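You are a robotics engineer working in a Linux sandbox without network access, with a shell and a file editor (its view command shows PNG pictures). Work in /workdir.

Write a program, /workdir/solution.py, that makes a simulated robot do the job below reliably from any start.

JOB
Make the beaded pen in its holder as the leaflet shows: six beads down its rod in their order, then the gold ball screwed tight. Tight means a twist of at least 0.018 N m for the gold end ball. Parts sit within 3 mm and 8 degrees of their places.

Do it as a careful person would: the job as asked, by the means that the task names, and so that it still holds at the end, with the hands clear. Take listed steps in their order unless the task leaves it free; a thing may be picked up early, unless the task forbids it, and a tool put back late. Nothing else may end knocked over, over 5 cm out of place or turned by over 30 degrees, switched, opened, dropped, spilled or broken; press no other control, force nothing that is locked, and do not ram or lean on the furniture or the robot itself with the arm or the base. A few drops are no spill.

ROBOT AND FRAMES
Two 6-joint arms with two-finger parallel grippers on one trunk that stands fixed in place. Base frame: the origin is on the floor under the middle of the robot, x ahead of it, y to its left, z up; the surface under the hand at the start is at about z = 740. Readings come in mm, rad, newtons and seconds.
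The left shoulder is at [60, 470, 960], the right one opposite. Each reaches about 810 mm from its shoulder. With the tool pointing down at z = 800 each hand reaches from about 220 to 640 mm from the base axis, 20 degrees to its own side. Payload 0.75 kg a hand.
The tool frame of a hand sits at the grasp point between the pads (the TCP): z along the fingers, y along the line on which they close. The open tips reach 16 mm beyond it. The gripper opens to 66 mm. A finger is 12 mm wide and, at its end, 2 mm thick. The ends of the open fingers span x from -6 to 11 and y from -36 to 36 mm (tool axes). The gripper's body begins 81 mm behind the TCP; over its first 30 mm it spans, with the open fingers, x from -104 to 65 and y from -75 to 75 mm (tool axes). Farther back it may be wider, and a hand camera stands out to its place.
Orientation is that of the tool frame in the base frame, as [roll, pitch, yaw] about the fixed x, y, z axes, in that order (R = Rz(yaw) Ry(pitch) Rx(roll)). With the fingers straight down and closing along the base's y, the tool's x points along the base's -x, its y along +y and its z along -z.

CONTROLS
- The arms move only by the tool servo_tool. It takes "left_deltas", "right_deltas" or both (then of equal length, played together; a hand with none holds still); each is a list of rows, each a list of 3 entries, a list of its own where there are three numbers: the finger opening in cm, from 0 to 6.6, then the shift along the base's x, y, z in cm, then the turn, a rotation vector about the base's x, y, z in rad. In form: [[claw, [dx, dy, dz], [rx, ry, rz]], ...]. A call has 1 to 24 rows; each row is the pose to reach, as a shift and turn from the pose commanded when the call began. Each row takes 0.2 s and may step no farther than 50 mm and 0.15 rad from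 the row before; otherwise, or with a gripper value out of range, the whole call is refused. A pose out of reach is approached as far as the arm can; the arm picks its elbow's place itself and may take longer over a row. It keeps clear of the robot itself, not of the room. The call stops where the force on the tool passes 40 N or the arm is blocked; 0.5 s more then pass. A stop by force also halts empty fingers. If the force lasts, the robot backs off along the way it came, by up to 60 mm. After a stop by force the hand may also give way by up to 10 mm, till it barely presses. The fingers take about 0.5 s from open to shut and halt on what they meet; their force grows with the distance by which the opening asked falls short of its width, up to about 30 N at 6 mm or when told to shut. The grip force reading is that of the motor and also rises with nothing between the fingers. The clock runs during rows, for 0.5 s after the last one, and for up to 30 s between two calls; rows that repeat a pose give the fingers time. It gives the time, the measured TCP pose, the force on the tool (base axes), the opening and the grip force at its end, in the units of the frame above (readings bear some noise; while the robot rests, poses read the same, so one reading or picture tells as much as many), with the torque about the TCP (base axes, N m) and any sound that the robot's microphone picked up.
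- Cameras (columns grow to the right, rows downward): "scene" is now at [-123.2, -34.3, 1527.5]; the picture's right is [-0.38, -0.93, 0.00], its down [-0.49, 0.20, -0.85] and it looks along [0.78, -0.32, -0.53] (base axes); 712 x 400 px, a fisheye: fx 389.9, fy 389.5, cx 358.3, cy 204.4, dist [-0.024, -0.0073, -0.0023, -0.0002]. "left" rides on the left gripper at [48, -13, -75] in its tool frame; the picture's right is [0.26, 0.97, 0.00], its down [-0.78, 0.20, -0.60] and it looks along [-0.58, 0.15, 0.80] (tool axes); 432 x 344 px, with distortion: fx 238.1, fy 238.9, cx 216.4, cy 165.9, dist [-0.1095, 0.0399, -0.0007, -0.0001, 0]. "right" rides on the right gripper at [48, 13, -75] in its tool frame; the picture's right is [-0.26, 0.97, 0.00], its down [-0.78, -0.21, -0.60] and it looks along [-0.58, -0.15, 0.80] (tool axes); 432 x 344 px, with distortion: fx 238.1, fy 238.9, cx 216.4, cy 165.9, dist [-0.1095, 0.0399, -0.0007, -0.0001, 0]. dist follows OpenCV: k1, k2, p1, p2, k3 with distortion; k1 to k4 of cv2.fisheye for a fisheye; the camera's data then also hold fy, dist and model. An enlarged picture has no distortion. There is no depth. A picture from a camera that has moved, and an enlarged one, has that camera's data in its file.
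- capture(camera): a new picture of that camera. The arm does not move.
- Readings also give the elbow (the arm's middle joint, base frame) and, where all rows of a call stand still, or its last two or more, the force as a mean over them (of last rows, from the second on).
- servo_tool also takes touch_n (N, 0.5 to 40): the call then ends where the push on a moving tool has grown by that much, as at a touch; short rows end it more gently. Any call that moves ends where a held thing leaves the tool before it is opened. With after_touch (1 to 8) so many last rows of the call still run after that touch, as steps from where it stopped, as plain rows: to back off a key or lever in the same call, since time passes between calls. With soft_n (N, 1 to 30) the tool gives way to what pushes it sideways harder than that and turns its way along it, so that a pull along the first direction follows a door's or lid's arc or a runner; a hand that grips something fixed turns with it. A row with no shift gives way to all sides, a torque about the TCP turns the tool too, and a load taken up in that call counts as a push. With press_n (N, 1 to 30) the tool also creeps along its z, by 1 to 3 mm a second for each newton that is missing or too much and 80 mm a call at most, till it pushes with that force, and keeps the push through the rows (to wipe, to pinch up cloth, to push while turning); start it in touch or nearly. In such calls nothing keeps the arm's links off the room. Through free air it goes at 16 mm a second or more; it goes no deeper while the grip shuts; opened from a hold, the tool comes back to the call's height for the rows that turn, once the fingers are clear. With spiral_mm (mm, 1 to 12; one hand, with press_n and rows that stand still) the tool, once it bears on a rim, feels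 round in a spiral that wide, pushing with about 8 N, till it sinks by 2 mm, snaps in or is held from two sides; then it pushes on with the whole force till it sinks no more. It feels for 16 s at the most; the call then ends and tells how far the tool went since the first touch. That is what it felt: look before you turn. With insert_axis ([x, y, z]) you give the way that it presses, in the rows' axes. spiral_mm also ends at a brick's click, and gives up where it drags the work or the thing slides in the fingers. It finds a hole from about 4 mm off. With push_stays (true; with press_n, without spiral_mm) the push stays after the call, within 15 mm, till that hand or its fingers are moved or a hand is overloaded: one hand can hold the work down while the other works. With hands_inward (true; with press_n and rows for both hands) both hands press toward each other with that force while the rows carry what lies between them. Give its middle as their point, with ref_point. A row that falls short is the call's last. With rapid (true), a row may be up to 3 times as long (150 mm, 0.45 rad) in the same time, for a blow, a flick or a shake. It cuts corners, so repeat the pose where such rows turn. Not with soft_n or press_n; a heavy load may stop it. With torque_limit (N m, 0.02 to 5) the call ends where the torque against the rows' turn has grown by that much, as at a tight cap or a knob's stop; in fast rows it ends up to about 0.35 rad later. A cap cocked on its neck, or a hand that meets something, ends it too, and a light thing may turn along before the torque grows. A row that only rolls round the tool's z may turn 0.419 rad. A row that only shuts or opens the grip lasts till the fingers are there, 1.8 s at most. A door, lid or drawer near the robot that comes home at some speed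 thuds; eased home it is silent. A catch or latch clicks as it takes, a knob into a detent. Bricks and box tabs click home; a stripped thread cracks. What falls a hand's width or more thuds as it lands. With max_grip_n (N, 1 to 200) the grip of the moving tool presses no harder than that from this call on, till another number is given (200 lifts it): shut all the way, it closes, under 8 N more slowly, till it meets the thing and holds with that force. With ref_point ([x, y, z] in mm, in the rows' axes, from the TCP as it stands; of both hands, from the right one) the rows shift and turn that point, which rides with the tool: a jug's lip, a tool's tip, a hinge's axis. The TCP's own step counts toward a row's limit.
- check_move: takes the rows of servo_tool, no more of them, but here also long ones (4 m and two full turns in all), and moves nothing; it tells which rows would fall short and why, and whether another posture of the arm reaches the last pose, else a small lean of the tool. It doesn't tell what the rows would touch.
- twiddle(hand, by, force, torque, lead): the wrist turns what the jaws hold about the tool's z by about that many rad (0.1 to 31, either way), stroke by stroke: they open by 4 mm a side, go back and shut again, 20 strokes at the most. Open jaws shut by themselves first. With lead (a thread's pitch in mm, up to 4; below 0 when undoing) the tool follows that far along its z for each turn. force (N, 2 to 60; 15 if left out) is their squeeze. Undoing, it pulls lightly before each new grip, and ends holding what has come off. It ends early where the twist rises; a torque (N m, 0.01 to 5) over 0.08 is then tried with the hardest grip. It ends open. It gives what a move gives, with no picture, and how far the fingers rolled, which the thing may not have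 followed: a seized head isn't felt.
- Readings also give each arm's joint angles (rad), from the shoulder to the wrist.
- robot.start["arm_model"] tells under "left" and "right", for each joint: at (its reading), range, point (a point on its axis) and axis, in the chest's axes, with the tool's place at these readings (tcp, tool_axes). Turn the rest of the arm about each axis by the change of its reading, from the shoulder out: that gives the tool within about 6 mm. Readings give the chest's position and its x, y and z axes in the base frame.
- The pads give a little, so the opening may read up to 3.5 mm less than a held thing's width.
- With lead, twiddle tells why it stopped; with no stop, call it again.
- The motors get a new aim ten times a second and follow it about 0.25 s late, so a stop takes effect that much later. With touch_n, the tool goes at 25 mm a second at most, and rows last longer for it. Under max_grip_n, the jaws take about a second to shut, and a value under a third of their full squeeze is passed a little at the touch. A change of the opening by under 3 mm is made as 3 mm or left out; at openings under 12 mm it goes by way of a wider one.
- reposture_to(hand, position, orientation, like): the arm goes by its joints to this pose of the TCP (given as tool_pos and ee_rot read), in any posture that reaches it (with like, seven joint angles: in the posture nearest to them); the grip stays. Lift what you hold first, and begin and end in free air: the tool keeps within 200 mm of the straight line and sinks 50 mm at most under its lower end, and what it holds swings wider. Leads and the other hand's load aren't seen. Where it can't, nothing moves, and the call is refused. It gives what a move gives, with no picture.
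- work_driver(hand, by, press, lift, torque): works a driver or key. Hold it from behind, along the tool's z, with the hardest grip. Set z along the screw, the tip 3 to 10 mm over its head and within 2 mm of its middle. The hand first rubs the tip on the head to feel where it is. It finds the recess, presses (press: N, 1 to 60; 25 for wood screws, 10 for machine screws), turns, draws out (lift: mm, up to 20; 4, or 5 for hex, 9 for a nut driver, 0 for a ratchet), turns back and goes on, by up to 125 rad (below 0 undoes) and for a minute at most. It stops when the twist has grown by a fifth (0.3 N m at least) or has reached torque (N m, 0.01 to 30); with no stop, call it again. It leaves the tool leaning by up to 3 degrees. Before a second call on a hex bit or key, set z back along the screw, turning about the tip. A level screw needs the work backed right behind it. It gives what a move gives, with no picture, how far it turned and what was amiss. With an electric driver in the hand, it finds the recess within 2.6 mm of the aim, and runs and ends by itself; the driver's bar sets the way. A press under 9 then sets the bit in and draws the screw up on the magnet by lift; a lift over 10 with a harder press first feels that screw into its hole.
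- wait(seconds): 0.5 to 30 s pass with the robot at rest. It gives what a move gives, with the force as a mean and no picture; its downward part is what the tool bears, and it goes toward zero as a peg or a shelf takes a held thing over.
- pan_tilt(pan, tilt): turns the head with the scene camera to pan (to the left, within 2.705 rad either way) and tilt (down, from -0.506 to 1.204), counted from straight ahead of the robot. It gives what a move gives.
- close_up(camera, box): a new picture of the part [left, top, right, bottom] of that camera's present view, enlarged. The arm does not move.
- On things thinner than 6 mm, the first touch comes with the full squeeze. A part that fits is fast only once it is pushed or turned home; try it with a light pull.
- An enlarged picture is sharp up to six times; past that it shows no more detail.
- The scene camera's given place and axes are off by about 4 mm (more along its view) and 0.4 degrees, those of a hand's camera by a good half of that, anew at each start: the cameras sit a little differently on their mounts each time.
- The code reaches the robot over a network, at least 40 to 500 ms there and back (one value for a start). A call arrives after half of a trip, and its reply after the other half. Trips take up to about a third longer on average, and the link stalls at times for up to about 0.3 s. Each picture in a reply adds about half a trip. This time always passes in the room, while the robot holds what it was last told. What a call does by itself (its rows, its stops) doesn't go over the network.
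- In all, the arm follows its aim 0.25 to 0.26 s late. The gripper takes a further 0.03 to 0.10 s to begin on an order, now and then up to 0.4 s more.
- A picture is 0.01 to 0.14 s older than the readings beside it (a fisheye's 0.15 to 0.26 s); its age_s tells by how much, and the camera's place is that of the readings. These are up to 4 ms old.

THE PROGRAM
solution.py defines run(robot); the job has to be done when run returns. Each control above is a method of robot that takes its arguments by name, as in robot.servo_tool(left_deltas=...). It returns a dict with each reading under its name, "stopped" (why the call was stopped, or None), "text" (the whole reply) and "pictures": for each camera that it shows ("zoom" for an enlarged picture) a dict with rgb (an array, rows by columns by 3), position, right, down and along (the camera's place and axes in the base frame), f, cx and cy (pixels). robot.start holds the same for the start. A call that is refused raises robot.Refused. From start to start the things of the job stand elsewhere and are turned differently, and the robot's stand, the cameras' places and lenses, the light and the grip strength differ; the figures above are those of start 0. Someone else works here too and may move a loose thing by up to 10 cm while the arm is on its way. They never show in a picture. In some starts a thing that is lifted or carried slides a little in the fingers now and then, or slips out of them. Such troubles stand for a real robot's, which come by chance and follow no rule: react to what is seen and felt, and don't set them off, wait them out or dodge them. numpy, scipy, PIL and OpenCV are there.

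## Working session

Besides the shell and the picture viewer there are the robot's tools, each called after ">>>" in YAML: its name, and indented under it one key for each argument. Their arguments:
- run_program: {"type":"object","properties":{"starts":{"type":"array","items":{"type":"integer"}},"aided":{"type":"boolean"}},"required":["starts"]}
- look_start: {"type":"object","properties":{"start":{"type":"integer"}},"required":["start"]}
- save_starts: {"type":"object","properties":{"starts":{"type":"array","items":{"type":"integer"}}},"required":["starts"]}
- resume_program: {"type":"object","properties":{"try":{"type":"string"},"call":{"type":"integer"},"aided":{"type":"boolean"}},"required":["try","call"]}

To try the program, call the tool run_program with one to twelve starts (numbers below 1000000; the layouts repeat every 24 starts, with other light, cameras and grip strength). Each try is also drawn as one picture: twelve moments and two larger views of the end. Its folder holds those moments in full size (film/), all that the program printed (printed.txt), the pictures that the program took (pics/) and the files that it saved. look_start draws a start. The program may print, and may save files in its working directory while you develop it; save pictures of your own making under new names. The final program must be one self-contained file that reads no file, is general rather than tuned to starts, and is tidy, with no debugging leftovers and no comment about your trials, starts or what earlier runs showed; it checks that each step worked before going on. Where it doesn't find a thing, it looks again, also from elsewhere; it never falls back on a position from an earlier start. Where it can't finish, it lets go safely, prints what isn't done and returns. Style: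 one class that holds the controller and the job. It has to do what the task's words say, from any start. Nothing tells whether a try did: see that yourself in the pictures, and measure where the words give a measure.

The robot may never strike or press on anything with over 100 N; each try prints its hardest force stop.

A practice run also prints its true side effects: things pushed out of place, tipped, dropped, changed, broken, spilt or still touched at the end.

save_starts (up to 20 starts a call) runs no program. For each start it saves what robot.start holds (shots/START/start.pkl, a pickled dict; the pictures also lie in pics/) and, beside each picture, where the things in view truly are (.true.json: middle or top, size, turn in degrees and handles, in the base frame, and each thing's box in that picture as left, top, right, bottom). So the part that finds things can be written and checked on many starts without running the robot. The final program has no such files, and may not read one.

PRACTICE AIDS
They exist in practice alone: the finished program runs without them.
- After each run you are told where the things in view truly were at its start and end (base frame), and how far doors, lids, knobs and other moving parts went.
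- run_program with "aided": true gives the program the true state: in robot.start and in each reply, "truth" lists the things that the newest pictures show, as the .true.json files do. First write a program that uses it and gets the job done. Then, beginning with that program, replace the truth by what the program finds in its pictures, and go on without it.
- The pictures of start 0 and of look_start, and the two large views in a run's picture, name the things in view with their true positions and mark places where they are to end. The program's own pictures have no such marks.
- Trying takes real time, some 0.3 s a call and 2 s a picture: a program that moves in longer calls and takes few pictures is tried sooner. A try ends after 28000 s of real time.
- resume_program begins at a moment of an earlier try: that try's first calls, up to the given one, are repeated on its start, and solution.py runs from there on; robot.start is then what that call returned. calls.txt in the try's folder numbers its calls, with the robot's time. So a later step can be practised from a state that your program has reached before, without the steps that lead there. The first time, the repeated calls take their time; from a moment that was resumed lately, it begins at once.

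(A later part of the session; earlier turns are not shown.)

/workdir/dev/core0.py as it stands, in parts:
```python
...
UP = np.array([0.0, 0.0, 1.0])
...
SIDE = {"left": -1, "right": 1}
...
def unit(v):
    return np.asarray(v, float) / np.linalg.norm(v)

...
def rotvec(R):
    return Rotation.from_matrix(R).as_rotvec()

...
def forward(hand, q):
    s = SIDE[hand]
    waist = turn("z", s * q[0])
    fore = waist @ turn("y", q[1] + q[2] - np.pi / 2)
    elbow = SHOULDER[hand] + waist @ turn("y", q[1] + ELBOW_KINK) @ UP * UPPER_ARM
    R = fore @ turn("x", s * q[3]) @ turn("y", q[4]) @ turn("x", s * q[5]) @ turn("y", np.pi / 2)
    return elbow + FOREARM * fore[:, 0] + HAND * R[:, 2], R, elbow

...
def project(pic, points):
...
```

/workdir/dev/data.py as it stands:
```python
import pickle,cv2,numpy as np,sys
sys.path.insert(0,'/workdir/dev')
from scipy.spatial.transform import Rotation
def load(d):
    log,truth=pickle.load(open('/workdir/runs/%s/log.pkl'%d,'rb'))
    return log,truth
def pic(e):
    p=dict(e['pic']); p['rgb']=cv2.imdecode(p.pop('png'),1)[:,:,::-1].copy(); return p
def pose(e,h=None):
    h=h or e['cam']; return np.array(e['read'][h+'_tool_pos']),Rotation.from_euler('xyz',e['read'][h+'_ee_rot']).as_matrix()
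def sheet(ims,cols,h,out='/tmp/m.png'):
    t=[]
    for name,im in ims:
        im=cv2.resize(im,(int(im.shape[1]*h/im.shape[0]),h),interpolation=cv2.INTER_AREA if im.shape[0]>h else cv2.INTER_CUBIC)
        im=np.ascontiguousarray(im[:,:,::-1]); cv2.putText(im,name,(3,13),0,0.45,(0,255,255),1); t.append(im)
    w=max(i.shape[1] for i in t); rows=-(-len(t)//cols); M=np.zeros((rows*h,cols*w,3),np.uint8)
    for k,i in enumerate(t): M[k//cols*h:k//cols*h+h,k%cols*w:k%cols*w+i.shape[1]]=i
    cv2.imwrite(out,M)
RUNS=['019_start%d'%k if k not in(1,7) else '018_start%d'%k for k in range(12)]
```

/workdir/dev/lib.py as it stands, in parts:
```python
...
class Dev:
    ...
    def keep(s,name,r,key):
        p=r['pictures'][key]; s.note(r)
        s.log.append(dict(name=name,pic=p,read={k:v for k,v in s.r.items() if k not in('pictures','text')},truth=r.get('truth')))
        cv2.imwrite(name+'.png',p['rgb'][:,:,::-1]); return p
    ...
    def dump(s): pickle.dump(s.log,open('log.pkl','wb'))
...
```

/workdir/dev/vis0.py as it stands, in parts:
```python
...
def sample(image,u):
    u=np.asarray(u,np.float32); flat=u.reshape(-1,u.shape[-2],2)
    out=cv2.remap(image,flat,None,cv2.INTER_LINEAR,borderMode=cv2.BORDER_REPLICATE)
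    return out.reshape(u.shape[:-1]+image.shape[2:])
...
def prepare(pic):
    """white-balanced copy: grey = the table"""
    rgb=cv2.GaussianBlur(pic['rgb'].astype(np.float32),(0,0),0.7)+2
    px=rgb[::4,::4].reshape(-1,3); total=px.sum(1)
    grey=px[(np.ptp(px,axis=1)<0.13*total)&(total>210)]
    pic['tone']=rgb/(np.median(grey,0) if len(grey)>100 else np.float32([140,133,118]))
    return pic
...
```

View /tmp/m.png

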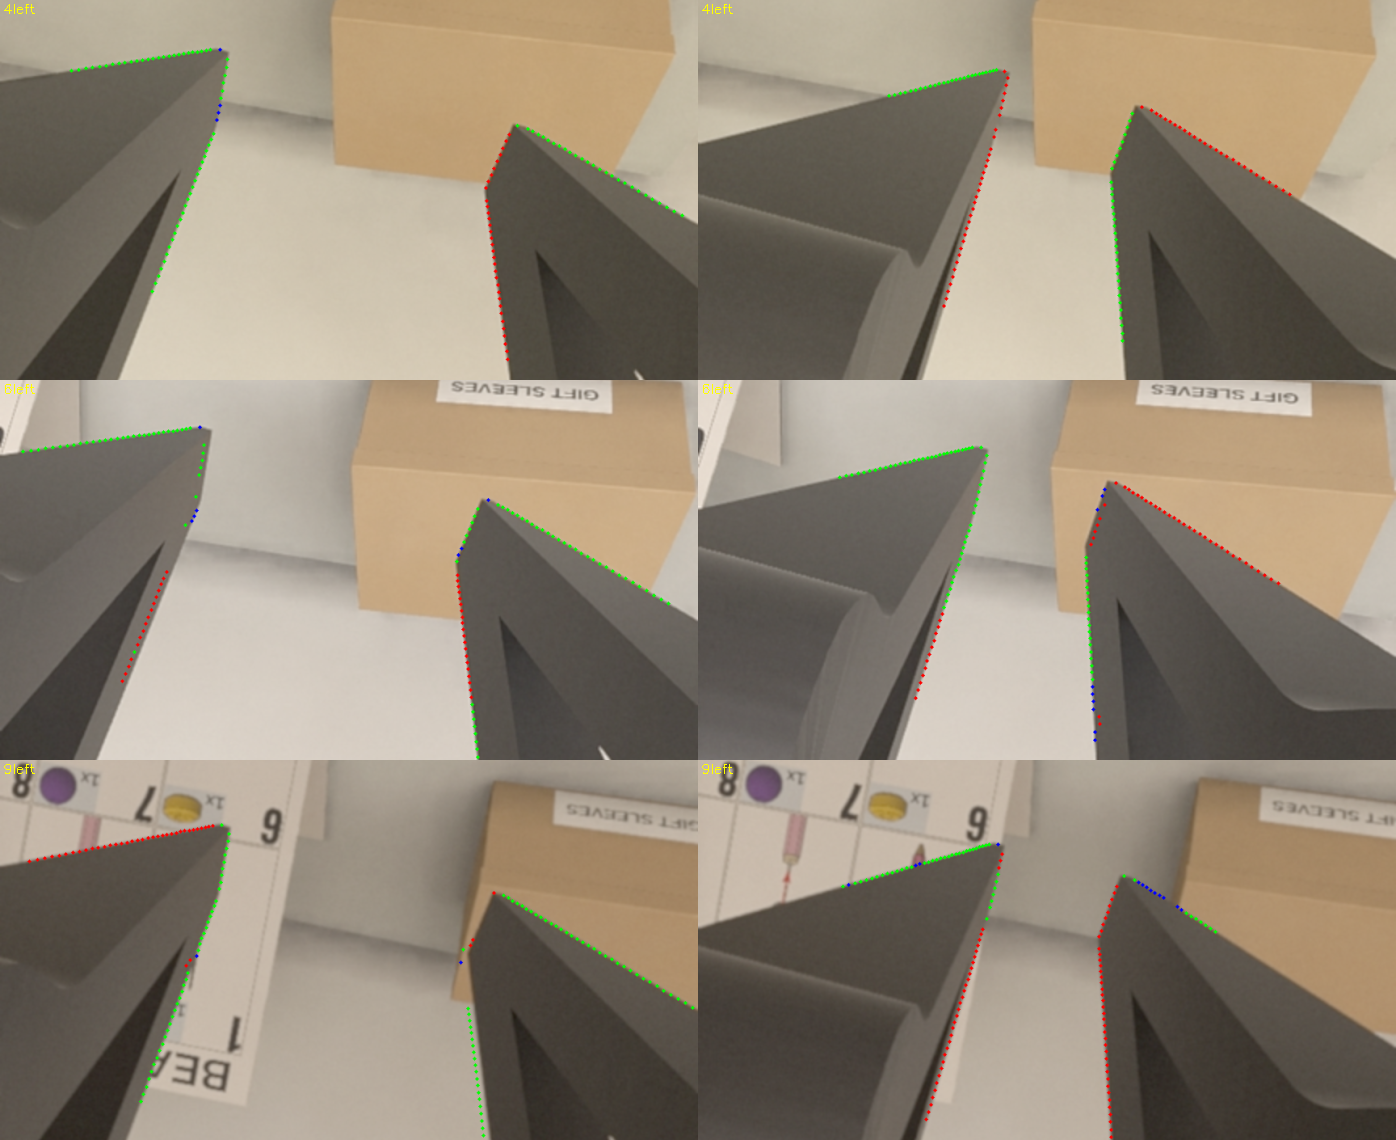

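```bash
cd /workdir && cat > dev/t_fing.py <<'E'
import sys; sys.path.insert(0,'/workdir/dev')
from data import *
from vis0 import *
np.set_printoptions(precision=3,suppress=True,linewidth=160)
def finger(m,side,op):
    xp,xm,th,sp,sm,so,si,g,zt,zb=m
    return np.array([(x,side*(op/2+g+y),zt-s+zb*i*(s==0)) for s in(0,40) for i,x in enumerate((xp+sp*s,xm-sm*s)) for o,y in enumerate((si*s,th+so*s))])
sets=[]
for k in range(12):
    log,_=load(RUNS[k])
    for h in SIDE:
        L=[]
        for e in log:
            if e['name'][:4]=='fing' and e['cam']==h:
                p=prepare(pic(e)); P,R=pose(e)
                for key in('position','right','down','along'): p[key]=(p[key]-P*(key=='position'))@R
                L.append((p,e['read'][h+'_opening']))
        sets.append((k,h,L))
m=np.array([9.24,-.94,1.9,.2,.34,.44,0.1,-.27,15.7,-.28]); K=9; D=np.zeros((len(sets),K))
def place(m,d,side,op):
    V=finger(m,side,op+d[7]); return V+d[:3]+np.cross(d[3:6]/57.3,V-[3,0,11])+[0,d[8]*(op-26)/20,0]
def steps(p,u,N,reach):
    s=np.arange(-reach-4,reach+4.1,0.5); g=sample(p['tone'].mean(2),u[:,None]+s[:,None]*N[:,None])
    st=gaussian_filter1d(g,2,1,order=1)*(np.abs(s)<=reach); k=np.clip(st.argmax(1),1,len(s)-2); i=np.arange(len(u)); a,b,c=st[i,k-1],st[i,k],st[i,k+1]
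    h,w=p['tone'].shape[:2]; inside=(u>3).all(1)&(u<[w-4,h-4]).all(1)
    return s[k]+.25*(a-c)/np.minimum(a-2*b+c,-1e-9),b*inside*(a>0)*(c>0)
def measure(m,d,L,reach):
    out=[]
    for p,op in L:
        sc=p['f']/100
        for side in(1,-1):
            V=place(m,d,side,op)
            u=project(p,V); idx=cv2.convexHull(u.astype(np.float32),returnPoints=False)[:,0]; idx=np.append(idx,idx[0])
            for a,b in zip(idx,idx[1:]):
                ln=np.linalg.norm(V[a]-V[b]); t=np.arange(.7,ln-.5,1.0)/ln
                P=V[a]+t[:,None]*(V[b]-V[a]); keep=P[:,2]-d[2]>-10
                if not keep.any(): continue
                P,t=P[keep],t[keep]; N=np.tile(unit(u[b]-u[a])[::-1]*[1,-1],(len(P),1))
                off,st=steps(p,project(p,P),N,reach*sc)
                ok=st>.015
                out.append((p,op,side,a,b,t[ok],N[ok],(project(p,P)+N*off[:,None])[ok],sc))
    return out
def resid(m,d,M):
    r=[]
    for p,op,side,a,b,t,N,U,sc in M:
        V=place(m,d,side,op); r.append(((project(p,V[a]+t[:,None]*(V[b]-V[a]))-U)*N).sum(1)/sc+d[6])
    return np.concatenate(r)
PR=np.array([.005]*3+[.05]*3+[.5,.05,.05])
for it,reach in enumerate((5,4,3,2,1.5,1,1,.7,.6,.5,.5,.5)):
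    Ms=[measure(m,D[i],s[2],max(reach,1)) for i,s in enumerate(sets)]
    n=len(m); H=np.zeros((n+D.size,)*2); g=np.zeros(n+D.size)
    for i,M in enumerate(Ms):
        r=resid(m,D[i],M); J=np.array([(resid(m+1e-3*e[:n],D[i]+1e-3*e[n:],M)-r)/1e-3 for e in np.eye(n+K)]).T
        w=1/(1+(r/(reach/3))**2); ix=np.r_[np.arange(n),n+K*i+np.arange(K)]
        H[np.ix_(ix,ix)]+=(J.T*w)@J; g[ix]-=(J.T*w)@r
    pr=np.r_[[1e-3 if it>3 else 1e6]*n,np.tile(PR*np.r_[1,1,1,[1e4 if it<3 else 1]*6],len(D))]; pr[8]=1e6
    x=np.linalg.solve(H+np.diag(pr),g-pr*np.r_[np.zeros(n),D.ravel()])
    m+=x[:n]; D+=x[n:].reshape(-1,K)
print(m,np.median([np.median(np.abs(resid(m,D[i],M))) for i,M in enumerate(Ms)]).round(3),'\n',D.mean(0),'\n',D.std(0))
for i,M in enumerate(Ms):
    r=resid(m,D[i],M); print(sets[i][:2],D[i].round(2),len(r),np.percentile(np.abs(r),[50,90]).round(2))
pickle.dump((m,{s[:2]:d for s,d in zip(sets,D)}),open('/workdir/dev/fing.pkl','wb'))
E
python3 dev/t_fing.py
```

```text
[ 9.018 -0.969  1.663  0.205  0.34   0.428  0.096 -0.119 15.7   -0.362] 0.029 
 [ 0.001 -0.385  0.836  0.048 -0.006  0.039 -0.048 -0.     0.073] 
 [1.685 1.465 2.078 0.131 0.157 0.239 0.099 0.397 0.194]
(0, 'left') [-1.13 -1.18 -0.44 -0.03 -0.12  0.44 -0.15 -0.5  -0.08] 258 [0.06 0.17]
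(0, 'right') [ 1.39 -1.58  2.95 -0.05  0.24 -0.15 -0.12 -0.21  0.03] 255 [0.03 0.11]
(1, 'left') [ 0.72 -1.9   0.76  0.22 -0.01  0.15  0.05  0.26 -0.09] 253 [0.02 0.07]
(1, 'right') [-1.5   0.9   2.06  0.03 -0.12 -0.23  0.02  0.09  0.34] 258 [0.02 0.04]
(2, 'left') [ 3.65  1.54 -2.15  0.13  0.37  0.44 -0.24 -0.7   0.15] 256 [0.08 0.29]
(2, 'right') [ 0.56 -1.53  0.57 -0.08  0.1   0.08 -0.02  0.08 -0.04] 258 [0.02 0.05]
(3, 'left') [-0.24  1.37  0.49 -0.02 -0.09  0.1  -0.09 -0.25  0.08] 255 [0.05 0.11]
(3, 'right') [ 0.84 -1.49 -0.27  0.17  0.11  0.04 -0.    0.1   0.3 ] 253 [0.02 0.06]
(4, 'left') [ 1.99  1.12 -1.73 -0.13 -0.02  0.18 -0.12 -0.1   0.42] 256 [0.07 0.16]
(4, 'right') [-0.48  0.73 -1.83  0.03 -0.14 -0.36 -0.02  0.17 -0.04] 258 [0.03 0.07]
(5, 'left') [-1.05  2.19  3.16 -0.23 -0.33 -0.17  0.16  0.74 -0.07] 257 [0.07 0.13]
(5, 'right') [-0.19 -0.68 -2.79  0.05  0.09 -0.04 -0.16 -0.48 -0.28] 258 [0.05 0.16]
(6, 'left') [ 0.46 -1.06  2.47 -0.    0.11  0.29 -0.17 -0.73  0.4 ] 258 [0.08 0.18]
(6, 'right') [ 1.49 -2.44  0.53  0.23  0.06  0.01 -0.01 -0.01  0.02] 255 [0.02 0.05]
(7, 'left') [ 0.9  -1.64  0.92 -0.02  0.09  0.17  0.02  0.26  0.04] 258 [0.02 0.05]
(7, 'right') [-1.42  0.41  1.1   0.01 -0.05 -0.11 -0.01  0.2  -0.11] 255 [0.02 0.05]
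(8, 'left') [ 2.12 -0.05 -0.52  0.2  -0.26  0.31  0.01  0.17  0.06] 251 [0.02 0.04]
(8, 'right') [-3.89 -1.2   2.52  0.29 -0.18 -0.09 -0.01  0.25 -0.  ] 258 [0.02 0.06]
(9, 'left') [-3.45  1.72  6.46 -0.07  0.03 -0.04  0.1   0.74  0.34] 254 [0.05 0.11]
(9, 'right') [ 0.38  1.1   2.83 -0.13  0.1  -0.09  0.05  0.36 -0.  ] 258 [0.02 0.05]
(10, 'left') [ 1.04 -0.44 -1.1   0.11 -0.01  0.08 -0.22 -0.49 -0.18] 257 [0.09 0.34]
(10, 'right') [-0.96 -2.85  2.42  0.12 -0.21 -0.05  0.    0.48  0.05] 255 [0.02 0.05]
(11, 'left') [-1.77 -2.63  2.23  0.1  -0.05  0.47 -0.06 -0.06  0.43] 258 [0.03 0.09]
(11, 'right') [ 0.57  0.35 -0.56  0.24  0.15 -0.49 -0.14 -0.38 -0.01] 258 [0.05 0.16]
```

```bash
cd /workdir && python3 - <<'E'
s=open('dev/t_fing.py').read()
s=s.replace("K=9;","K=11;")
s=s.replace("V=finger(m,side,op+d[7]); return V+d[:3]+np.cross(d[3:6]/57.3,V-[3,0,11])+[0,d[8]*(op-26)/20,0]","V=finger(m,side,op+2*d[7+(side<0)+2*(op<26)]); return V+d[:3]+np.cross(d[3:6]/57.3,V-[3,0,11])")
s=s.replace("[.5,.05,.05])","[.5,.01,.01,.01,.01])").replace("*6],len(D))","*8],len(D))")
open('dev/t_fing.py','w').write(s)
E
python3 dev/t_fing.py
```

```text
[ 8.927 -1.083  1.683  0.205  0.34   0.428  0.096 -0.09  15.7   -0.362] 0.027 
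 [ 0.001 -0.319  1.058  0.054 -0.007  0.048 -0.051  0.01   0.016 -0.09   0.064] 
 [1.48  1.342 1.842 0.133 0.159 0.238 0.109 0.339 0.304 0.324 0.242]
(0, 'left') [-0.96 -1.06 -0.53 -0.03 -0.12  0.44 -0.19 -0.51 -0.16 -0.41 -0.23] 258 [0.06 0.17]
(0, 'right') [ 1.58 -1.38  2.8  -0.05  0.24 -0.15 -0.15 -0.35 -0.04 -0.37  0.01] 255 [0.03 0.11]
(1, 'left') [ 0.32 -1.59  1.74  0.23 -0.03  0.15  0.1   0.11  0.59  0.08  0.39] 251 [0.02 0.06]
(1, 'right') [-1.26  0.83  1.8   0.03 -0.11 -0.23 -0.02  0.21 -0.34 -0.1   0.03] 258 [0.02 0.04]
(2, 'left') [ 2.81  1.64 -0.17  0.11  0.32  0.42 -0.12  0.4  -0.15  0.02 -0.24] 257 [0.09 0.26]
(2, 'right') [ 0.44 -1.42  1.03 -0.08  0.09  0.09 -0.01 -0.09  0.31 -0.1   0.22] 258 [0.02 0.05]
(3, 'left') [-0.    1.18  0.25 -0.02 -0.09  0.1  -0.13 -0.05 -0.42 -0.1  -0.32] 255 [0.04 0.11]
(3, 'right') [ 0.69 -1.39  0.23  0.16  0.1   0.05  0.01  0.11  0.16 -0.24  0.41] 254 [0.02 0.06]
(4, 'left') [ 2.01  1.02 -1.56 -0.14 -0.03  0.15 -0.12  0.29 -0.39 -0.15  0.01] 256 [0.07 0.16]
(4, 'right') [-0.42  0.64 -1.74  0.03 -0.14 -0.35 -0.03  0.13  0.01  0.16 -0.04] 258 [0.03 0.07]
(5, 'left') [-1.73  2.16  4.64 -0.2  -0.38 -0.16  0.26  0.97  0.5   0.87  0.27] 258 [0.07 0.13]
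(5, 'right') [-0.08 -0.6  -2.77  0.06  0.09 -0.03 -0.18 -0.5  -0.07 -0.22 -0.35] 258 [0.05 0.17]
(6, 'left') [ 0.61 -0.96  2.41 -0.02  0.1   0.27 -0.21 -0.36 -0.52 -0.75 -0.12] 258 [0.08 0.18]
(6, 'right') [ 1.22 -2.29  1.29  0.23  0.04  0.02  0.02 -0.13  0.42 -0.23  0.35] 255 [0.02 0.04]
(7, 'left') [ 1.05 -1.46  0.84 -0.02  0.09  0.17  0.   -0.1   0.24 -0.12  0.28] 258 [0.02 0.05]
(7, 'right') [-1.19  0.39  0.86  0.01 -0.05 -0.12 -0.04 -0.01  0.    0.13 -0.08] 255 [0.02 0.05]
(8, 'left') [ 1.76  0.07  0.41  0.2  -0.29  0.3   0.06  0.33  0.25  0.16  0.21] 251 [0.02 0.04]
(8, 'right') [-3.7  -1.05  2.36  0.29 -0.17 -0.09 -0.03 -0.09  0.18 -0.07  0.19] 258 [0.02 0.06]
(9, 'left') [-2.89  1.41  5.55 -0.04  0.04 -0.02  0.05  0.47 -0.22  0.23  0.22] 253 [0.05 0.11]
(9, 'right') [ 0.57  1.    2.64 -0.14  0.1  -0.09  0.03  0.21 -0.03  0.24 -0.01] 258 [0.02 0.05]
(10, 'left') [ 0.27 -0.15  0.72  0.24  0.12  0.31 -0.17  0.03  0.23 -0.03 -0.15] 257 [0.09 0.34]
(10, 'right') [-0.66 -2.47  2.02  0.11 -0.2  -0.05 -0.04 -0.19  0.38 -0.19  0.48] 256 [0.02 0.05]
(11, 'left') [-0.99 -2.47  0.95  0.09 -0.03  0.46 -0.17 -0.5  -0.31 -0.78  0.26] 258 [0.03 0.09]
(11, 'right') [ 0.59  0.29 -0.37  0.24  0.15 -0.49 -0.15 -0.16 -0.23 -0.18 -0.26] 258 [0.05 0.16]
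```

```bash
cd /workdir && cat > /tmp/a.py <<'E'
src=open('/workdir/dev/t_fing.py').read().replace("[.5,.01,.01,.01,.01])","[.5,50,50,50,50])").split('for i,M in enumerate(Ms):\n    r=resid(m,D[i],M); print')[0]
exec(src)
for i,(k,h,L) in enumerate(sets):
    if (k,h) not in((10,'left'),(2,'left'),(6,'left'),(7,'left'),(5,'right')): continue
    print(k,h,D[i].round(2),[(round(p['f']),round(p['cx']),round(p['cy']),p['age_s'] if 'age_s' in p else 0) for p,_ in L])
    for op in (L[0][1],L[1][1]):
        print('  ',op,' '.join(f"{x[2]:+d}:{x[3]}-{x[4]}[{r[:3].mean():+.2f} {r[-3:].mean():+.2f}]" for x in Ms[i] if x[1]==op for r in [resid(m,D[i],[x])] if len(r)>4))
E
python3 /tmp/a.py
```

```text
[ 8.995 -1.059  1.767  0.206  0.333  0.421  0.095 -0.135 15.7   -0.272] 0.048 
 [ 0.    -0.381  0.934 -0.072 -0.041 -0.071 -0.076  0.009 -0.008 -0.009  0.008] 
 [1.609 1.46  2.101 0.393 0.197 0.341 0.052 0.026 0.025 0.027 0.026]
2 left [ 3.19  1.59 -1.6  -0.27  0.38 -0.23 -0.01  0.03 -0.01 -0.04  0.  ] [(478, 213, 228, 0.028), (478, 213, 228, 0.028)]
   36.0 +1:6-2[+0.06 +0.07] +1:2-0[-0.06 +0.00] +1:1-5[-0.07 -0.19] -1:0-2[-0.05 -0.10] -1:2-6[-0.02 -0.06] -1:5-1[-0.37 -0.30]
   16.0 +1:6-2[-0.00 -0.08] +1:2-0[-0.04 +0.00] +1:1-5[+0.35 +0.24] -1:0-2[+0.14 +0.00] -1:2-6[+0.00 +0.06] -1:5-1[+0.13 +0.20]
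5 right [-0.62 -0.72 -2.25  0.52  0.    0.48 -0.04 -0.03  0.05  0.03 -0.06] [(484, 216, 228, 0.027), (484, 216, 228, 0.043)]
   35.9 +1:6-2[-0.20 -0.04] +1:2-0[-0.10 -0.07] +1:1-5[-0.14 -0.07] -1:2-6[+0.09 +0.11] -1:5-1[-0.08 -0.03] -1:0-2[+0.06 -0.01]
   16.0 +1:6-2[+0.05 +0.08] +1:2-0[+0.09 +0.16] +1:1-5[+0.06 +0.06] -1:2-6[-0.12 -0.02] -1:5-1[+0.17 +0.25] -1:0-2[-0.04 -0.10]
6 left [-0.17 -1.01  3.23 -0.7  -0.02 -0.45  0.04  0.05 -0.04 -0.06  0.03] [(479, 208, 228, 0.026), (479, 208, 228, 0.047)]
   36.0 +1:6-2[+0.22 +0.14] +1:2-0[-0.01 +0.09] +1:1-5[-0.03 -0.10] -1:0-2[-0.16 -0.17] -1:2-6[-0.06 -0.28] -1:5-1[-0.16 -0.19]
   16.1 +1:6-2[-0.04 -0.15] +1:2-0[-0.18 -0.10] +1:1-5[+0.29 +0.31] -1:0-2[+0.16 +0.12] -1:2-6[+0.13 +0.06] -1:5-1[+0.15 +0.06]
7 left [ 1.1  -1.67  0.81 -0.15  0.05  0.1  -0.09  0.   -0.01  0.    0.02] [(481, 209, 227, 0.022), (481, 209, 227, 0.052)]
   36.0 +1:6-2[-0.04 +0.01] +1:2-0[-0.01 +0.03] +1:1-5[-0.02 -0.02] -1:0-2[+0.10 +0.02] -1:2-6[-0.01 -0.06] -1:5-1[+0.04 -0.04]
   15.9 +1:6-2[+0.05 -0.02] +1:2-0[+0.01 +0.03] +1:1-5[+0.08 +0.03] -1:0-2[+0.07 +0.00] -1:2-6[-0.03 +0.03] -1:5-1[-0.03 -0.02]
10 left [ 1.09 -0.36 -1.5   0.42  0.45  0.67 -0.04 -0.01  0.03  0.01 -0.03] [(482, 214, 228, 0.04), (482, 214, 228, 0.047)]
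   36.0 +1:6-2[-0.03 -0.03] +1:2-0[-0.27 -0.33] +1:1-5[-0.13 -0.55] -1:0-2[+0.11 -0.04] -1:2-6[-0.03 +0.05] -1:5-1[-0.33 -0.04]
   15.9 +1:6-2[+0.07 +0.01] +1:2-0[+0.06 +0.02] +1:1-5[+0.44 +0.18] -1:0-2[+0.11 -0.04] -1:2-6[-0.09 +0.04] -1:5-1[+0.12 +0.43]
```

```bash
cd /workdir && cat > /tmp/a.py <<'E'
import sys; sys.path.insert(0,'/workdir/dev')
from data import *
np.set_printoptions(precision=3,suppress=True,linewidth=160)
log,_=load(RUNS[10])
for e in log:
    if e['cam']=='left' and e['name'][:4] in('fing','full','near','rod1'):
        p=pic(e); P,R=pose(e); print(e['name'],(p['position']-P)@R,p['along']@R,p['right']@R,round(p['f']),round(p['cx']),round(p['cy']))
print(log[5]['read'].keys(), p.keys())
E
python3 /tmp/a.py | head -14;  python3 /tmp/a.py | tail -1
```

```text
fing36 [ 48.476 -12.492 -74.226] [-0.577  0.154  0.802] [ 0.256  0.967 -0.001] 482 214 228
fing16 [ 47.952 -12.191 -74.348] [-0.577  0.153  0.802] [ 0.256  0.967 -0.   ] 482 214 228
full_teal [ 47.888 -12.157 -74.499] [-0.579  0.154  0.801] [ 0.256  0.967 -0.001] 238 216 166
near_teal [ 47.565 -12.538 -74.201] [-0.578  0.153  0.802] [ 0.255  0.967 -0.001] 640 212 338
full_pink [ 48.911 -12.023 -73.606] [-0.578  0.151  0.802] [0.253 0.967 0.   ] 238 216 166
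near_pink [ 47.762 -12.638 -73.59 ] [-0.579  0.152  0.801] [0.254 0.967 0.001] 649 213 405
full_yell [ 48.063 -12.273 -74.544] [-0.579  0.153  0.801] [ 0.256  0.967 -0.001] 238 216 166
near_yell [ 47.232 -12.219 -74.555] [-0.578  0.152  0.802] [0.255 0.967 0.001] 626 205 338
full_purp [ 48.517 -12.508 -74.354] [-0.575  0.155  0.803] [ 0.256  0.967 -0.003] 238 216 166
near_purp [ 47.662 -12.052 -74.332] [-0.576  0.153  0.803] [ 0.254  0.967 -0.002] 640 175 356
full_gold [ 48.438 -12.341 -73.812] [-0.578  0.151  0.802] [0.253 0.967 0.   ] 238 216 166
near_gold [ 47.699 -12.778 -73.245] [-0.577  0.151  0.802] [0.254 0.967 0.   ] 652 222 388
full_rod [ 47.805 -12.317 -74.548] [-0.58   0.152  0.8  ] [0.256 0.967 0.001] 238 216 166
rod1 [ 48.061 -12.716 -74.441] [-0.579  0.15   0.801] [0.252 0.968 0.001] 486 264 358
dict_keys(['stopped', 't', 'left_tool_pos', 'left_ee_rot', 'left_ft_force', 'left_mean force', 'left_moment', 'left_opening', 'left_grip_force', 'left_joint angles', 'left_elbow', 'right_tool_pos', 'right_ee_rot', 'right_ft_force', 'right_mean force', 'right_moment', 'right_opening', 'right_grip_force', 'right_joint angles', 'right_elbow', "left joints allow a turn about the tool's z of", 'chest position', 'chest axes', 'head pan, tilt']) dict_keys(['position', 'right', 'down', 'along', 'f', 'cx', 'cy', 'age_s', 'rgb'])
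```

```bash
cd /workdir && cat >> dev/data.py <<'E'
def mount(k,h):
    st=pickle.load(open('/workdir/shots/%d/start.pkl'%k,'rb')); v=st['pictures'][h]
    p=np.array(st[h+'_tool_pos']); R=Rotation.from_euler('xyz',st[h+'_ee_rot']).as_matrix()
    return {key:(np.array(v[key])-p*(key=='position'))@R for key in('position','right','down','along')}
E
python3 - <<'E'
s=open('/workdir/dev/t_fing.py').read()
s=s.replace("for key in('position','right','down','along'): p[key]=(p[key]-P*(key=='position'))@R","p.update(mount(k,h))")
s=s.replace("[.5,.01,.01,.01,.01])","[.5,.5,.5,.5,.5])")
open('/workdir/dev/t_fing.py','w').write(s)
E
python3 dev/t_fing.py; python3 -c "
import sys; sys.path.insert(0,'/workdir/dev')
from data import *
np.set_printoptions(precision=4,suppress=True,linewidth=160)
for k in (0,1,2,3): print(*mount(k,'left').values())"
```

```text
[ 8.99  -0.847  1.715  0.2    0.349  0.443  0.098 -0.124 15.7   -0.45 ] 0.016 
 [ 0.003 -0.435  0.491  0.036  0.002  0.039  0.006 -0.028 -0.027  0.026  0.029] 
 [1.536 1.508 1.608 0.132 0.128 0.206 0.023 0.032 0.033 0.03  0.033]
(0, 'left') [-2.   -1.01  0.2  -0.02 -0.22  0.43  0.01 -0.   -0.02 -0.02  0.01] 256 [0.02 0.04]
(0, 'right') [ 1.42 -1.91  3.1  -0.15  0.14 -0.19 -0.03 -0.04 -0.    0.01 -0.01] 255 [0.02 0.05]
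(1, 'left') [ 0.93 -1.83 -0.02  0.36  0.02  0.25  0.03 -0.   -0.    0.02  0.04] 254 [0.02 0.05]
(1, 'right') [-1.25  0.64  1.21  0.06 -0.09 -0.18  0.03 -0.06 -0.04  0.02 -0.  ] 257 [0.01 0.04]
(2, 'left') [ 2.79  1.74 -1.21  0.03  0.23  0.05  0.03  0.02 -0.01  0.04  0.05] 256 [0.01 0.05]
(2, 'right') [ 0.84 -1.38  0.46 -0.12  0.04  0.1   0.01 -0.03 -0.01  0.03  0.02] 258 [0.01 0.05]
(3, 'left') [-0.94  1.38  0.59  0.1  -0.1   0.14  0.01 -0.03 -0.06  0.01  0.03] 255 [0.02 0.04]
(3, 'right') [ 0.87 -1.65 -0.3   0.08  0.15  0.06  0.02 -0.03  0.    0.03  0.02] 253 [0.02 0.05]
(4, 'left') [ 1.76  1.26 -2.07 -0.09 -0.1   0.03  0.01  0.01 -0.02  0.08  0.1 ] 255 [0.02 0.04]
(4, 'right') [ 0.05  0.72 -2.07 -0.07 -0.12 -0.41  0.01 -0.01  0.    0.07  0.05] 258 [0.02 0.05]
(5, 'left') [-0.36  2.07  1.54 -0.04 -0.11 -0.02  0.01 -0.02 -0.05 -0.01  0.  ] 255 [0.01 0.04]
(5, 'right') [-0.78 -0.55 -2.16 -0.05  0.04 -0.04  0.    0.01  0.03  0.02 -0.  ] 258 [0.02 0.05]
(6, 'left') [-0.69 -1.03  3.05  0.01  0.15  0.2   0.03 -0.03 -0.05 -0.04 -0.01] 258 [0.01 0.04]
(6, 'right') [ 1.44 -2.71  0.54  0.08  0.05  0.11  0.03 -0.04  0.   -0.   -0.02] 255 [0.02 0.04]
(7, 'left') [ 1.41 -1.94  0.08  0.07  0.11  0.15  0.03 -0.02 -0.03  0.05  0.09] 258 [0.02 0.04]
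(7, 'right') [-0.73  0.26  0.51 -0.11 -0.05 -0.1  -0.   -0.05 -0.04  0.06  0.05] 256 [0.01 0.05]
(8, 'left') [ 2.08 -0.61 -0.75  0.16 -0.26  0.17  0.03  0.01 -0.    0.03  0.05] 252 [0.02 0.04]
(8, 'right') [-3.23 -1.09  1.45  0.17 -0.06 -0.06 -0.04 -0.07 -0.04  0.01 -0.01] 258 [0.02 0.05]
(9, 'left') [-2.76  1.5   4.29 -0.05  0.11 -0.02 -0.03 -0.12 -0.14 -0.    0.01] 252 [0.02 0.05]
(9, 'right') [ 1.32  1.36  2.24 -0.19  0.18 -0.02  0.03 -0.06 -0.05  0.05  0.02] 258 [0.02 0.05]
(10, 'left') [ 0.14 -0.27 -0.94  0.25 -0.04  0.29 -0.02  0.   -0.02  0.06  0.09] 259 [0.02 0.04]
(10, 'right') [-0.38 -2.66  0.5   0.02 -0.1  -0.06 -0.04 -0.08 -0.04  0.07  0.05] 256 [0.02 0.06]
(11, 'left') [-2.19 -3.04  1.38  0.2  -0.06  0.43  0.   -0.04 -0.05  0.01  0.05] 259 [0.02 0.04]
(11, 'right') [ 0.33  0.29  0.16  0.15  0.14 -0.37  0.   -0.03 -0.01  0.05  0.03] 258 [0.02 0.05]
[ 47.2907 -12.2132 -74.0446] [ 0.2553  0.9668 -0.0009] [-0.7756  0.2043 -0.5973] [-0.5773  0.1532  0.802 ]
[ 48.1088 -12.3647 -74.1954] [0.2564 0.9666 0.0004] [-0.7752  0.2059 -0.5971] [-0.5772  0.1527  0.8022]
[ 47.3161 -12.3054 -74.1384] [ 0.2556  0.9667 -0.0007] [-0.7766  0.2049 -0.5957] [-0.5759  0.1528  0.8032]
[ 47.2382 -12.3691 -73.8675] [0.2556 0.9668 0.0002] [-0.7755  0.2052 -0.5972] [-0.5774  0.1526  0.802 ]
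```

```bash
cd /workdir && cat > /tmp/a.py <<'E'
import sys; sys.path.insert(0,'/workdir/dev')
from data import *
from core0 import *
np.set_printoptions(precision=2,suppress=True,linewidth=160)
for k in (0,1,2,3,10):
  log,_=load(RUNS[k])
  for h in SIDE:
    M=[];F=[];A=[]
    m0=mount(k,h); C0=np.array([m0[x] for x in('right','down','along')])
    for e in log:
        if e['cam']==h:
            p=e['pic']; P,R=pose(e); M.append((p['position']-P)@R); q=np.array(e['read'][h+'_joint angles'])[[0,1,3,4,5,6]]
            F.append((forward(h,q)[0]-P)@R); A.append(rotvec(np.array([p[x] for x in('right','down','along')]).T@C0@R.T)@R*1e3)
    print(k,h,m0['position'],np.mean(M,0),np.std(M,0),'fk-read',np.mean(F,0),np.std(F,0),'rot',np.std(A,0))
log,_=load(RUNS[2])
for e in log:
    if e['name'][:3]=='rod' and e['cam']=='left': print(e['pic']['position'],e['pic']['along'],e['read']['left_tool_pos'],e['read']['left_ee_rot'],e['read']['left_joint angles'])
E
python3 /tmp/a.py
```

```text
0 left [ 47.29 -12.21 -74.04] [ 47.95 -12.2  -74.12] [0.42 0.38 0.4 ] fk-read [ 0.25  0.09 -0.04] [0.19 0.38 0.31] rot [0.91 1.15 1.42]
0 right [ 48.26  11.55 -75.09] [ 48.3   12.11 -75.14] [0.38 0.29 0.3 ] fk-read [ 0.24 -0.09  0.06] [0.27 0.36 0.23] rot [1.16 0.76 1.26]
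1 left [ 48.11 -12.36 -74.2 ] [ 48.49 -12.86 -74.31] [0.61 0.3  0.33] fk-read [-0.04 -0.03 -0.11] [0.25 0.37 0.26] rot [1.53 2.06 1.18]
1 right [ 47.07  12.87 -74.9 ] [ 47.06  12.39 -74.48] [0.54 0.5  0.38] fk-read [-0.11  0.06 -0.27] [0.33 0.3  0.18] rot [0.79 0.53 0.67]
2 left [ 47.32 -12.31 -74.14] [ 47.82 -12.09 -74.21] [0.54 0.29 0.36] fk-read [ 0.04  0.04 -0.08] [0.33 0.32 0.32] rot [1.33 1.6  1.55]
2 right [ 47.98  12.   -75.07] [ 48.11  12.07 -75.34] [0.56 0.26 0.4 ] fk-read [ 0.02 -0.02 -0.02] [0.32 0.37 0.22] rot [1.11 0.91 0.76]
3 left [ 47.24 -12.37 -73.87] [ 47.82 -12.18 -73.9 ] [0.6  0.28 0.5 ] fk-read [ 0.1   0.02 -0.01] [0.37 0.28 0.32] rot [1.29 1.28 1.32]
3 right [ 47.93  11.69 -74.88] [ 48.2   12.36 -75.35] [0.36 0.5  0.37] fk-read [-0.17 -0.06 -0.33] [0.36 0.17 0.23] rot [1.91 0.91 1.27]
10 left [ 47.72 -12.26 -74.57] [ 48.11 -12.33 -74.27] [0.41 0.27 0.44] fk-read [ 0.13 -0.14  0.  ] [0.31 0.33 0.29] rot [1.16 1.8  1.55]
10 right [ 47.31  11.89 -75.34] [ 47.57  11.79 -74.9 ] [0.42 0.32 0.44] fk-read [ 0.07 -0.14  0.04] [0.38 0.23 0.31] rot [1.22 0.92 1.47]
[458.2  61.2 995.2] [ 0.73 -0.53 -0.42] [521.4, 13.9, 953.1] [-3.124, 0.508, 2.362] [0.773, 0.771, 0.0, 0.819, 0.024, 1.045, -0.019]
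[484.1  81.7 998. ] [ 0.41 -0.79 -0.45] [521.0, 12.9, 954.0] [2.826, 0.386, 1.597] [0.773, 0.789, 0.0, 0.78, 0.03, 1.08, -0.717]
[452.3  29.9 991.5] [ 0.83 -0.14 -0.55] [523.6, 15.2, 939.6] [-2.808, 0.37, 3.119] [0.775, 0.791, 0.0, 0.824, 0.007, 1.035, 0.684]
[457.8  60.3 985.2] [ 0.73 -0.52 -0.44] [520.6, 13.9, 941.3] [-3.121, 0.487, 2.367] [0.775, 0.789, 0.0, 0.819, 0.024, 1.047, -0.012]
[442.2  44.2 986.7] [ 0.73 -0.53 -0.44] [505.2, -2.6, 943.4] [-3.126, 0.49, 2.354] [0.815, 0.791, 0.0, 0.812, 0.003, 1.049, 0.021]
[473.9  76.7 988.4] [ 0.73 -0.52 -0.44] [537.1, 30.5, 945.5] [-3.123, 0.492, 2.368] [0.733, 0.787, 0.0, 0.81, 0.044, 1.054, -0.058]
```

```bash
cd /workdir && cat > /tmp/a.py <<'E'
import sys; sys.path.insert(0,'/workdir/dev')
from data import *
from vis0 import *
ims=[]
for k in range(12):
    log,truth=load(RUNS[k]); pen=truth['pink pen blank']['centre']
    for e in log:
        if e['name'] in('rod1','rod3','rod2') and (k+int(e['name'][3]))%3!=0:
            p=pic(e); tip=np.array([pen[0],pen[1],913.]); side=unit(np.cross(UP,tip-p['position']))
            a,b=np.meshgrid(np.arange(-16,16,.25),np.arange(16,-44,-.25))
            ims.append((f"{k}{e['cam'][0]}{e['name'][3]}",sample(p['rgb'],project(p,tip-a[...,None]*side+b[...,None]*UP))))
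print(len(ims)); sheet(ims[:44],11,240)
E
python3 /tmp/a.py
```

```text
40
```

View /tmp/m.png

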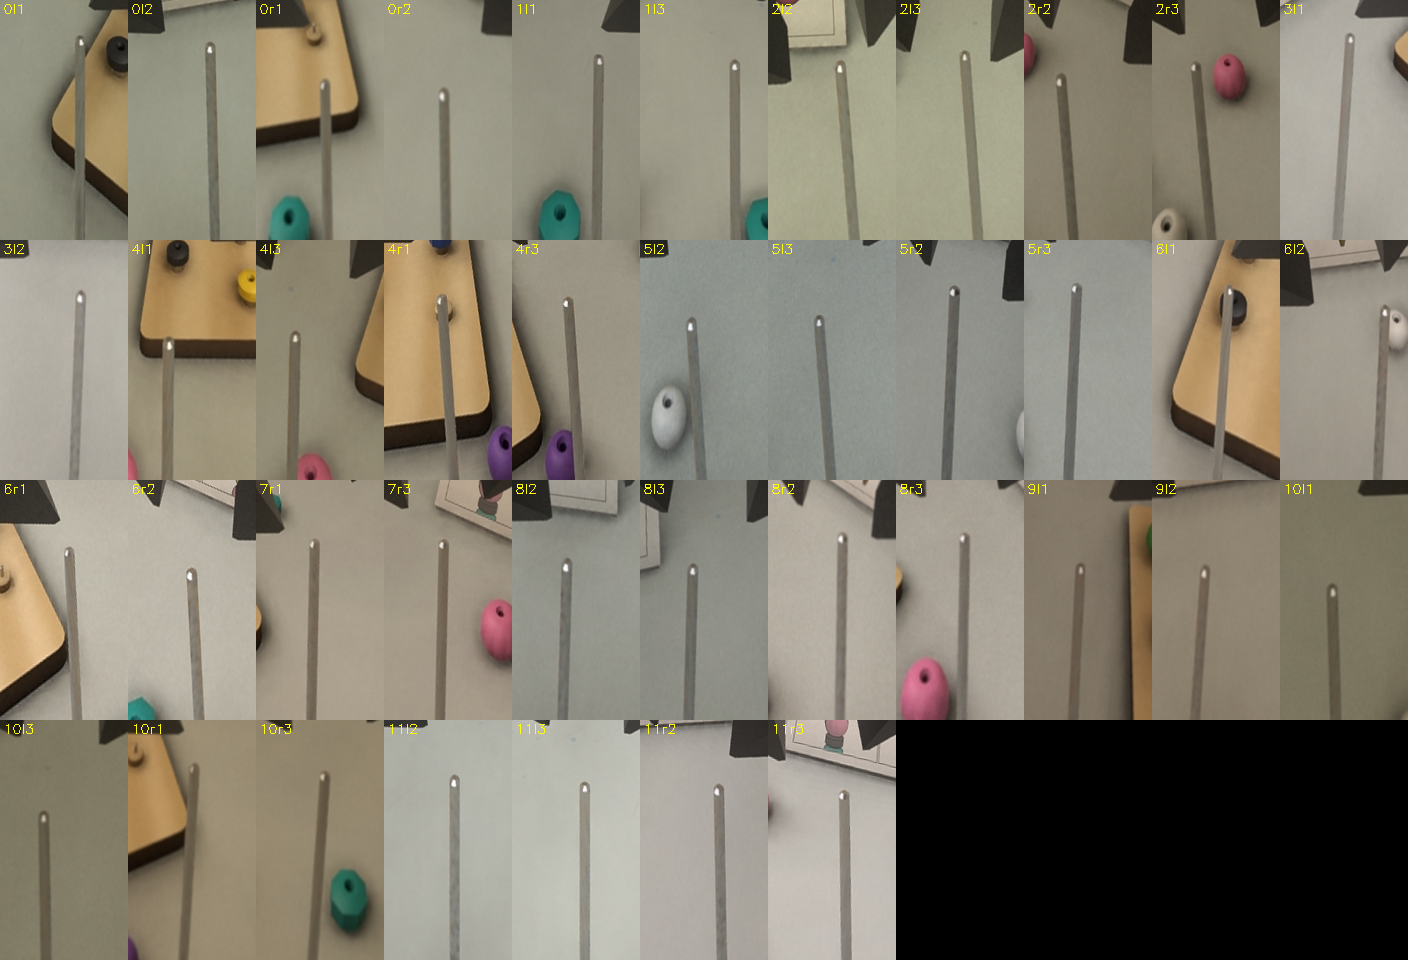

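```bash
cd /workdir && cat > /tmp/a.py <<'E'
import sys; sys.path.insert(0,'/workdir/dev')
from data import *
from core0 import *
np.set_printoptions(precision=0,suppress=True,linewidth=160)
for k in range(12):
    log,truth=load(RUNS[k]); print(k,[(n[:5],t['tilt']) for n,t in truth.items() if t['tilt']>3],end='; ')
print()
for k,h in ((2,'left'),(3,'right'),(5,'left')):
    log,_=load(RUNS[k]); print(k,h)
    for e in log:
        if e['cam']==h and e['name'][:4]!='full':
            q=np.array(e['read'][h+'_joint angles'])[[0,1,3,4,5,6]]; P,R=pose(e); p,Ra,_=forward(h,e['aim'][h])
            print('  %-10s'%e['name'],(q-e['aim'][h])*1e3,P-p,rotvec(R@Ra.T)*1e3,'q3 %.2f'%q[2])
E
python3 /tmp/a.py
```

```text
0 [('pink ', 90)]; 1 [('white', 113)]; 2 []; 3 [('white', 90)]; 4 []; 5 []; 6 []; 7 []; 8 []; 9 []; 10 []; 11 []; 
2 left
  fing36     [ -5.  22. -17.  21.  14.  -5.] [ 3. -3. -4.] [-15.  20.  -3.] q3 1.43
  fing16     [ -5.  20. -17.  16.  14.  -5.] [ 3. -1. -4.] [-10.  19.  -2.] q3 1.43
  far_whit   [-10.  -2.  12.  23.  27. -20.] [-6.  4. -3.] [-4. 35. -7.] q3 1.17
  near_whit  [-10.  -5.  23.  31.  16. -31.] [-6.  5. -4.] [ -5.  30. -11.] q3 1.04
  far_teal   [ -8. -14.  -5. -21.  38.  18.] [-2. -2.  7.] [-20.  12. -12.] q3 2.20
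  near_teal  [-17. -16.   9. -33.  38.  18.] [-5.  4.  4.] [-11.  22. -14.] q3 2.15
  far_pink   [-11. -11.  37.  59. -12. -63.] [-5.  5. -5.] [-10.  20. -13.] q3 1.09
  near_pink  [-11. -13.  42.  40. -12. -42.] [-4.  6. -6.] [-6. 20. -8.] q3 0.86
  far_gold   [ -6. -12.  -9. -13.  45.  15.] [-3. -1.  7.] [-15.  23. -13.] q3 2.03
  near_gold  [-13. -13.   8. -10.  42.  -1.] [-6.  4.  3.] [ -9.  29. -16.] q3 1.99
  rod0       [ -7.  -1.  17.  24.  -3. -19.] [-2.  2. -6.] [-2. 19. -8.] q3 0.82
  rod1       [ -7.  17. -22.  30.  32. -17.] [-2.  1. -5.] [ 3. 35. -8.] q3 0.78
  rod2       [ -5.  19.  22.   7. -13. -16.] [  1.   3. -19.] [19. 20. -6.] q3 0.82
  rod3       [ -5.  17.  17.  24.  -1. -12.] [ -2.   2. -18.] [10. 36. -5.] q3 0.82
  rod4       [ -5.  16.  15.  26.  -1. -25.] [ -2.   1. -16.] [ 12.  31. -15.] q3 0.81
  rod5       [ -7.  12.  13.  21.   4. -12.] [ -1.   3. -14.] [ 8. 31. -3.] q3 0.81
3 right
  fing36     [ -7.  13. -15.  19.  12.  -9.] [ 2.  1. -1.] [14. 13.  4.] q3 1.44
  fing16     [ -7.  13. -15.  16.  14.  -9.] [ 2.  0. -1.] [10. 14.  2.] q3 1.44
  far_whit   [ -5.  -7.  10.  37.  15. -37.] [-3. -3. -1.] [-7. 21.  8.] q3 1.34
  near_whit  [ -5. -10.  24.  38.   4. -35.] [-4. -4. -2.] [-2. 21.  6.] q3 1.21
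  far_blac   [-11.  21.  -8.  16.  27. -15.] [ -3.  -4. -10.] [ 0. 35.  3.] q3 1.48
  near_blac  [-13.  -8.  10.  25.  29. -30.] [-4. -5.  1.] [ 8. 25. 13.] q3 1.40
  far_yell   [ -9.  17.   1.  58.   5. -61.] [ -4.  -2. -11.] [ 2. 30. 12.] q3 1.58
  near_yell  [ -9. -14.  29.  51.  -6. -56.] [-5. -4. -1.] [ 9. 17. 11.] q3 1.51
5 left
  fing36     [-2. 20. -3. 16.  9.  2.] [ 2. -2. -8.] [-14.  29.   2.] q3 1.45
  fing16     [-2. 20. -3. 16.  7. -3.] [ 2. -2. -8.] [-10.  26.  -3.] q3 1.45
  far_whit   [ -5.  18. -15.   1.  37.  15.] [-4.  2. -7.] [ 2. 43. -6.] q3 0.94
  near_whit  [ -6.  19. -12.  13.  33.  -3.] [-4.  2. -8.] [ -3.  35. -12.] q3 0.78
  far_blac   [ -7.  -7.  22.  21.  -4. -21.] [-1.  5. -4.] [ 6. 14. -5.] q3 0.91
  near_blac  [ -7. -10.  45.  21. -18. -23.] [-2.  6. -9.] [ 7. 18. -7.] q3 0.67
  far_yell   [ -9.  22.  12.  33.  -3. -31.] [ -1.   7. -18.] [21. 28. -3.] q3 1.13
  near_yell  [ -9. -16.  47.  30. -17. -30.] [-1.  8. -6.] [ 6. 18. -6.] q3 0.98
  far_purp   [  0.  10.   9. -24.  -7.  13.] [-1.  2. -5.] [  9.  -3. -12.] q3 1.98
  near_purp  [  4. -19.  31. -27.  -6.  31.] [-4.  5.  2.] [ 1. -7.  1.] q3 1.95
  far_gold   [ -7.  -2.   9.  25.  26. -23.] [-6.  1. -2.] [-11.  29.  -9.] q3 1.61
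  near_gold  [-14.  -4.  16.  33.  23. -39.] [-6.  5. -2.] [-10.  28.  -8.] q3 1.54
  rod0       [ -4.  -5.  25.  26.  -9. -26.] [-4.  3. -6.] [ -1.  15. -11.] q3 1.35
  rod1       [ -4.   7.  -6.  37.  26. -26.] [-4.  0. -5.] [ 1. 38. -9.] q3 1.32
  rod2       [-4.  9. 10.  0. -7. -7.] [ 2.  3. -8.] [ 9.  4. -2.] q3 1.34
  rod3       [ -4.   7.  10.  24.  -7. -17.] [-1.  0. -8.] [-4. 18. -3.] q3 1.34
  rod4       [ -6.   6.  14.  28.  -9. -30.] [-1.  1. -8.] [ -2.  16. -11.] q3 1.34
  rod5       [-10.   6.  13.  25.  -4. -19.] [-1.  2. -8.] [-1. 21. -3.] q3 1.34
```

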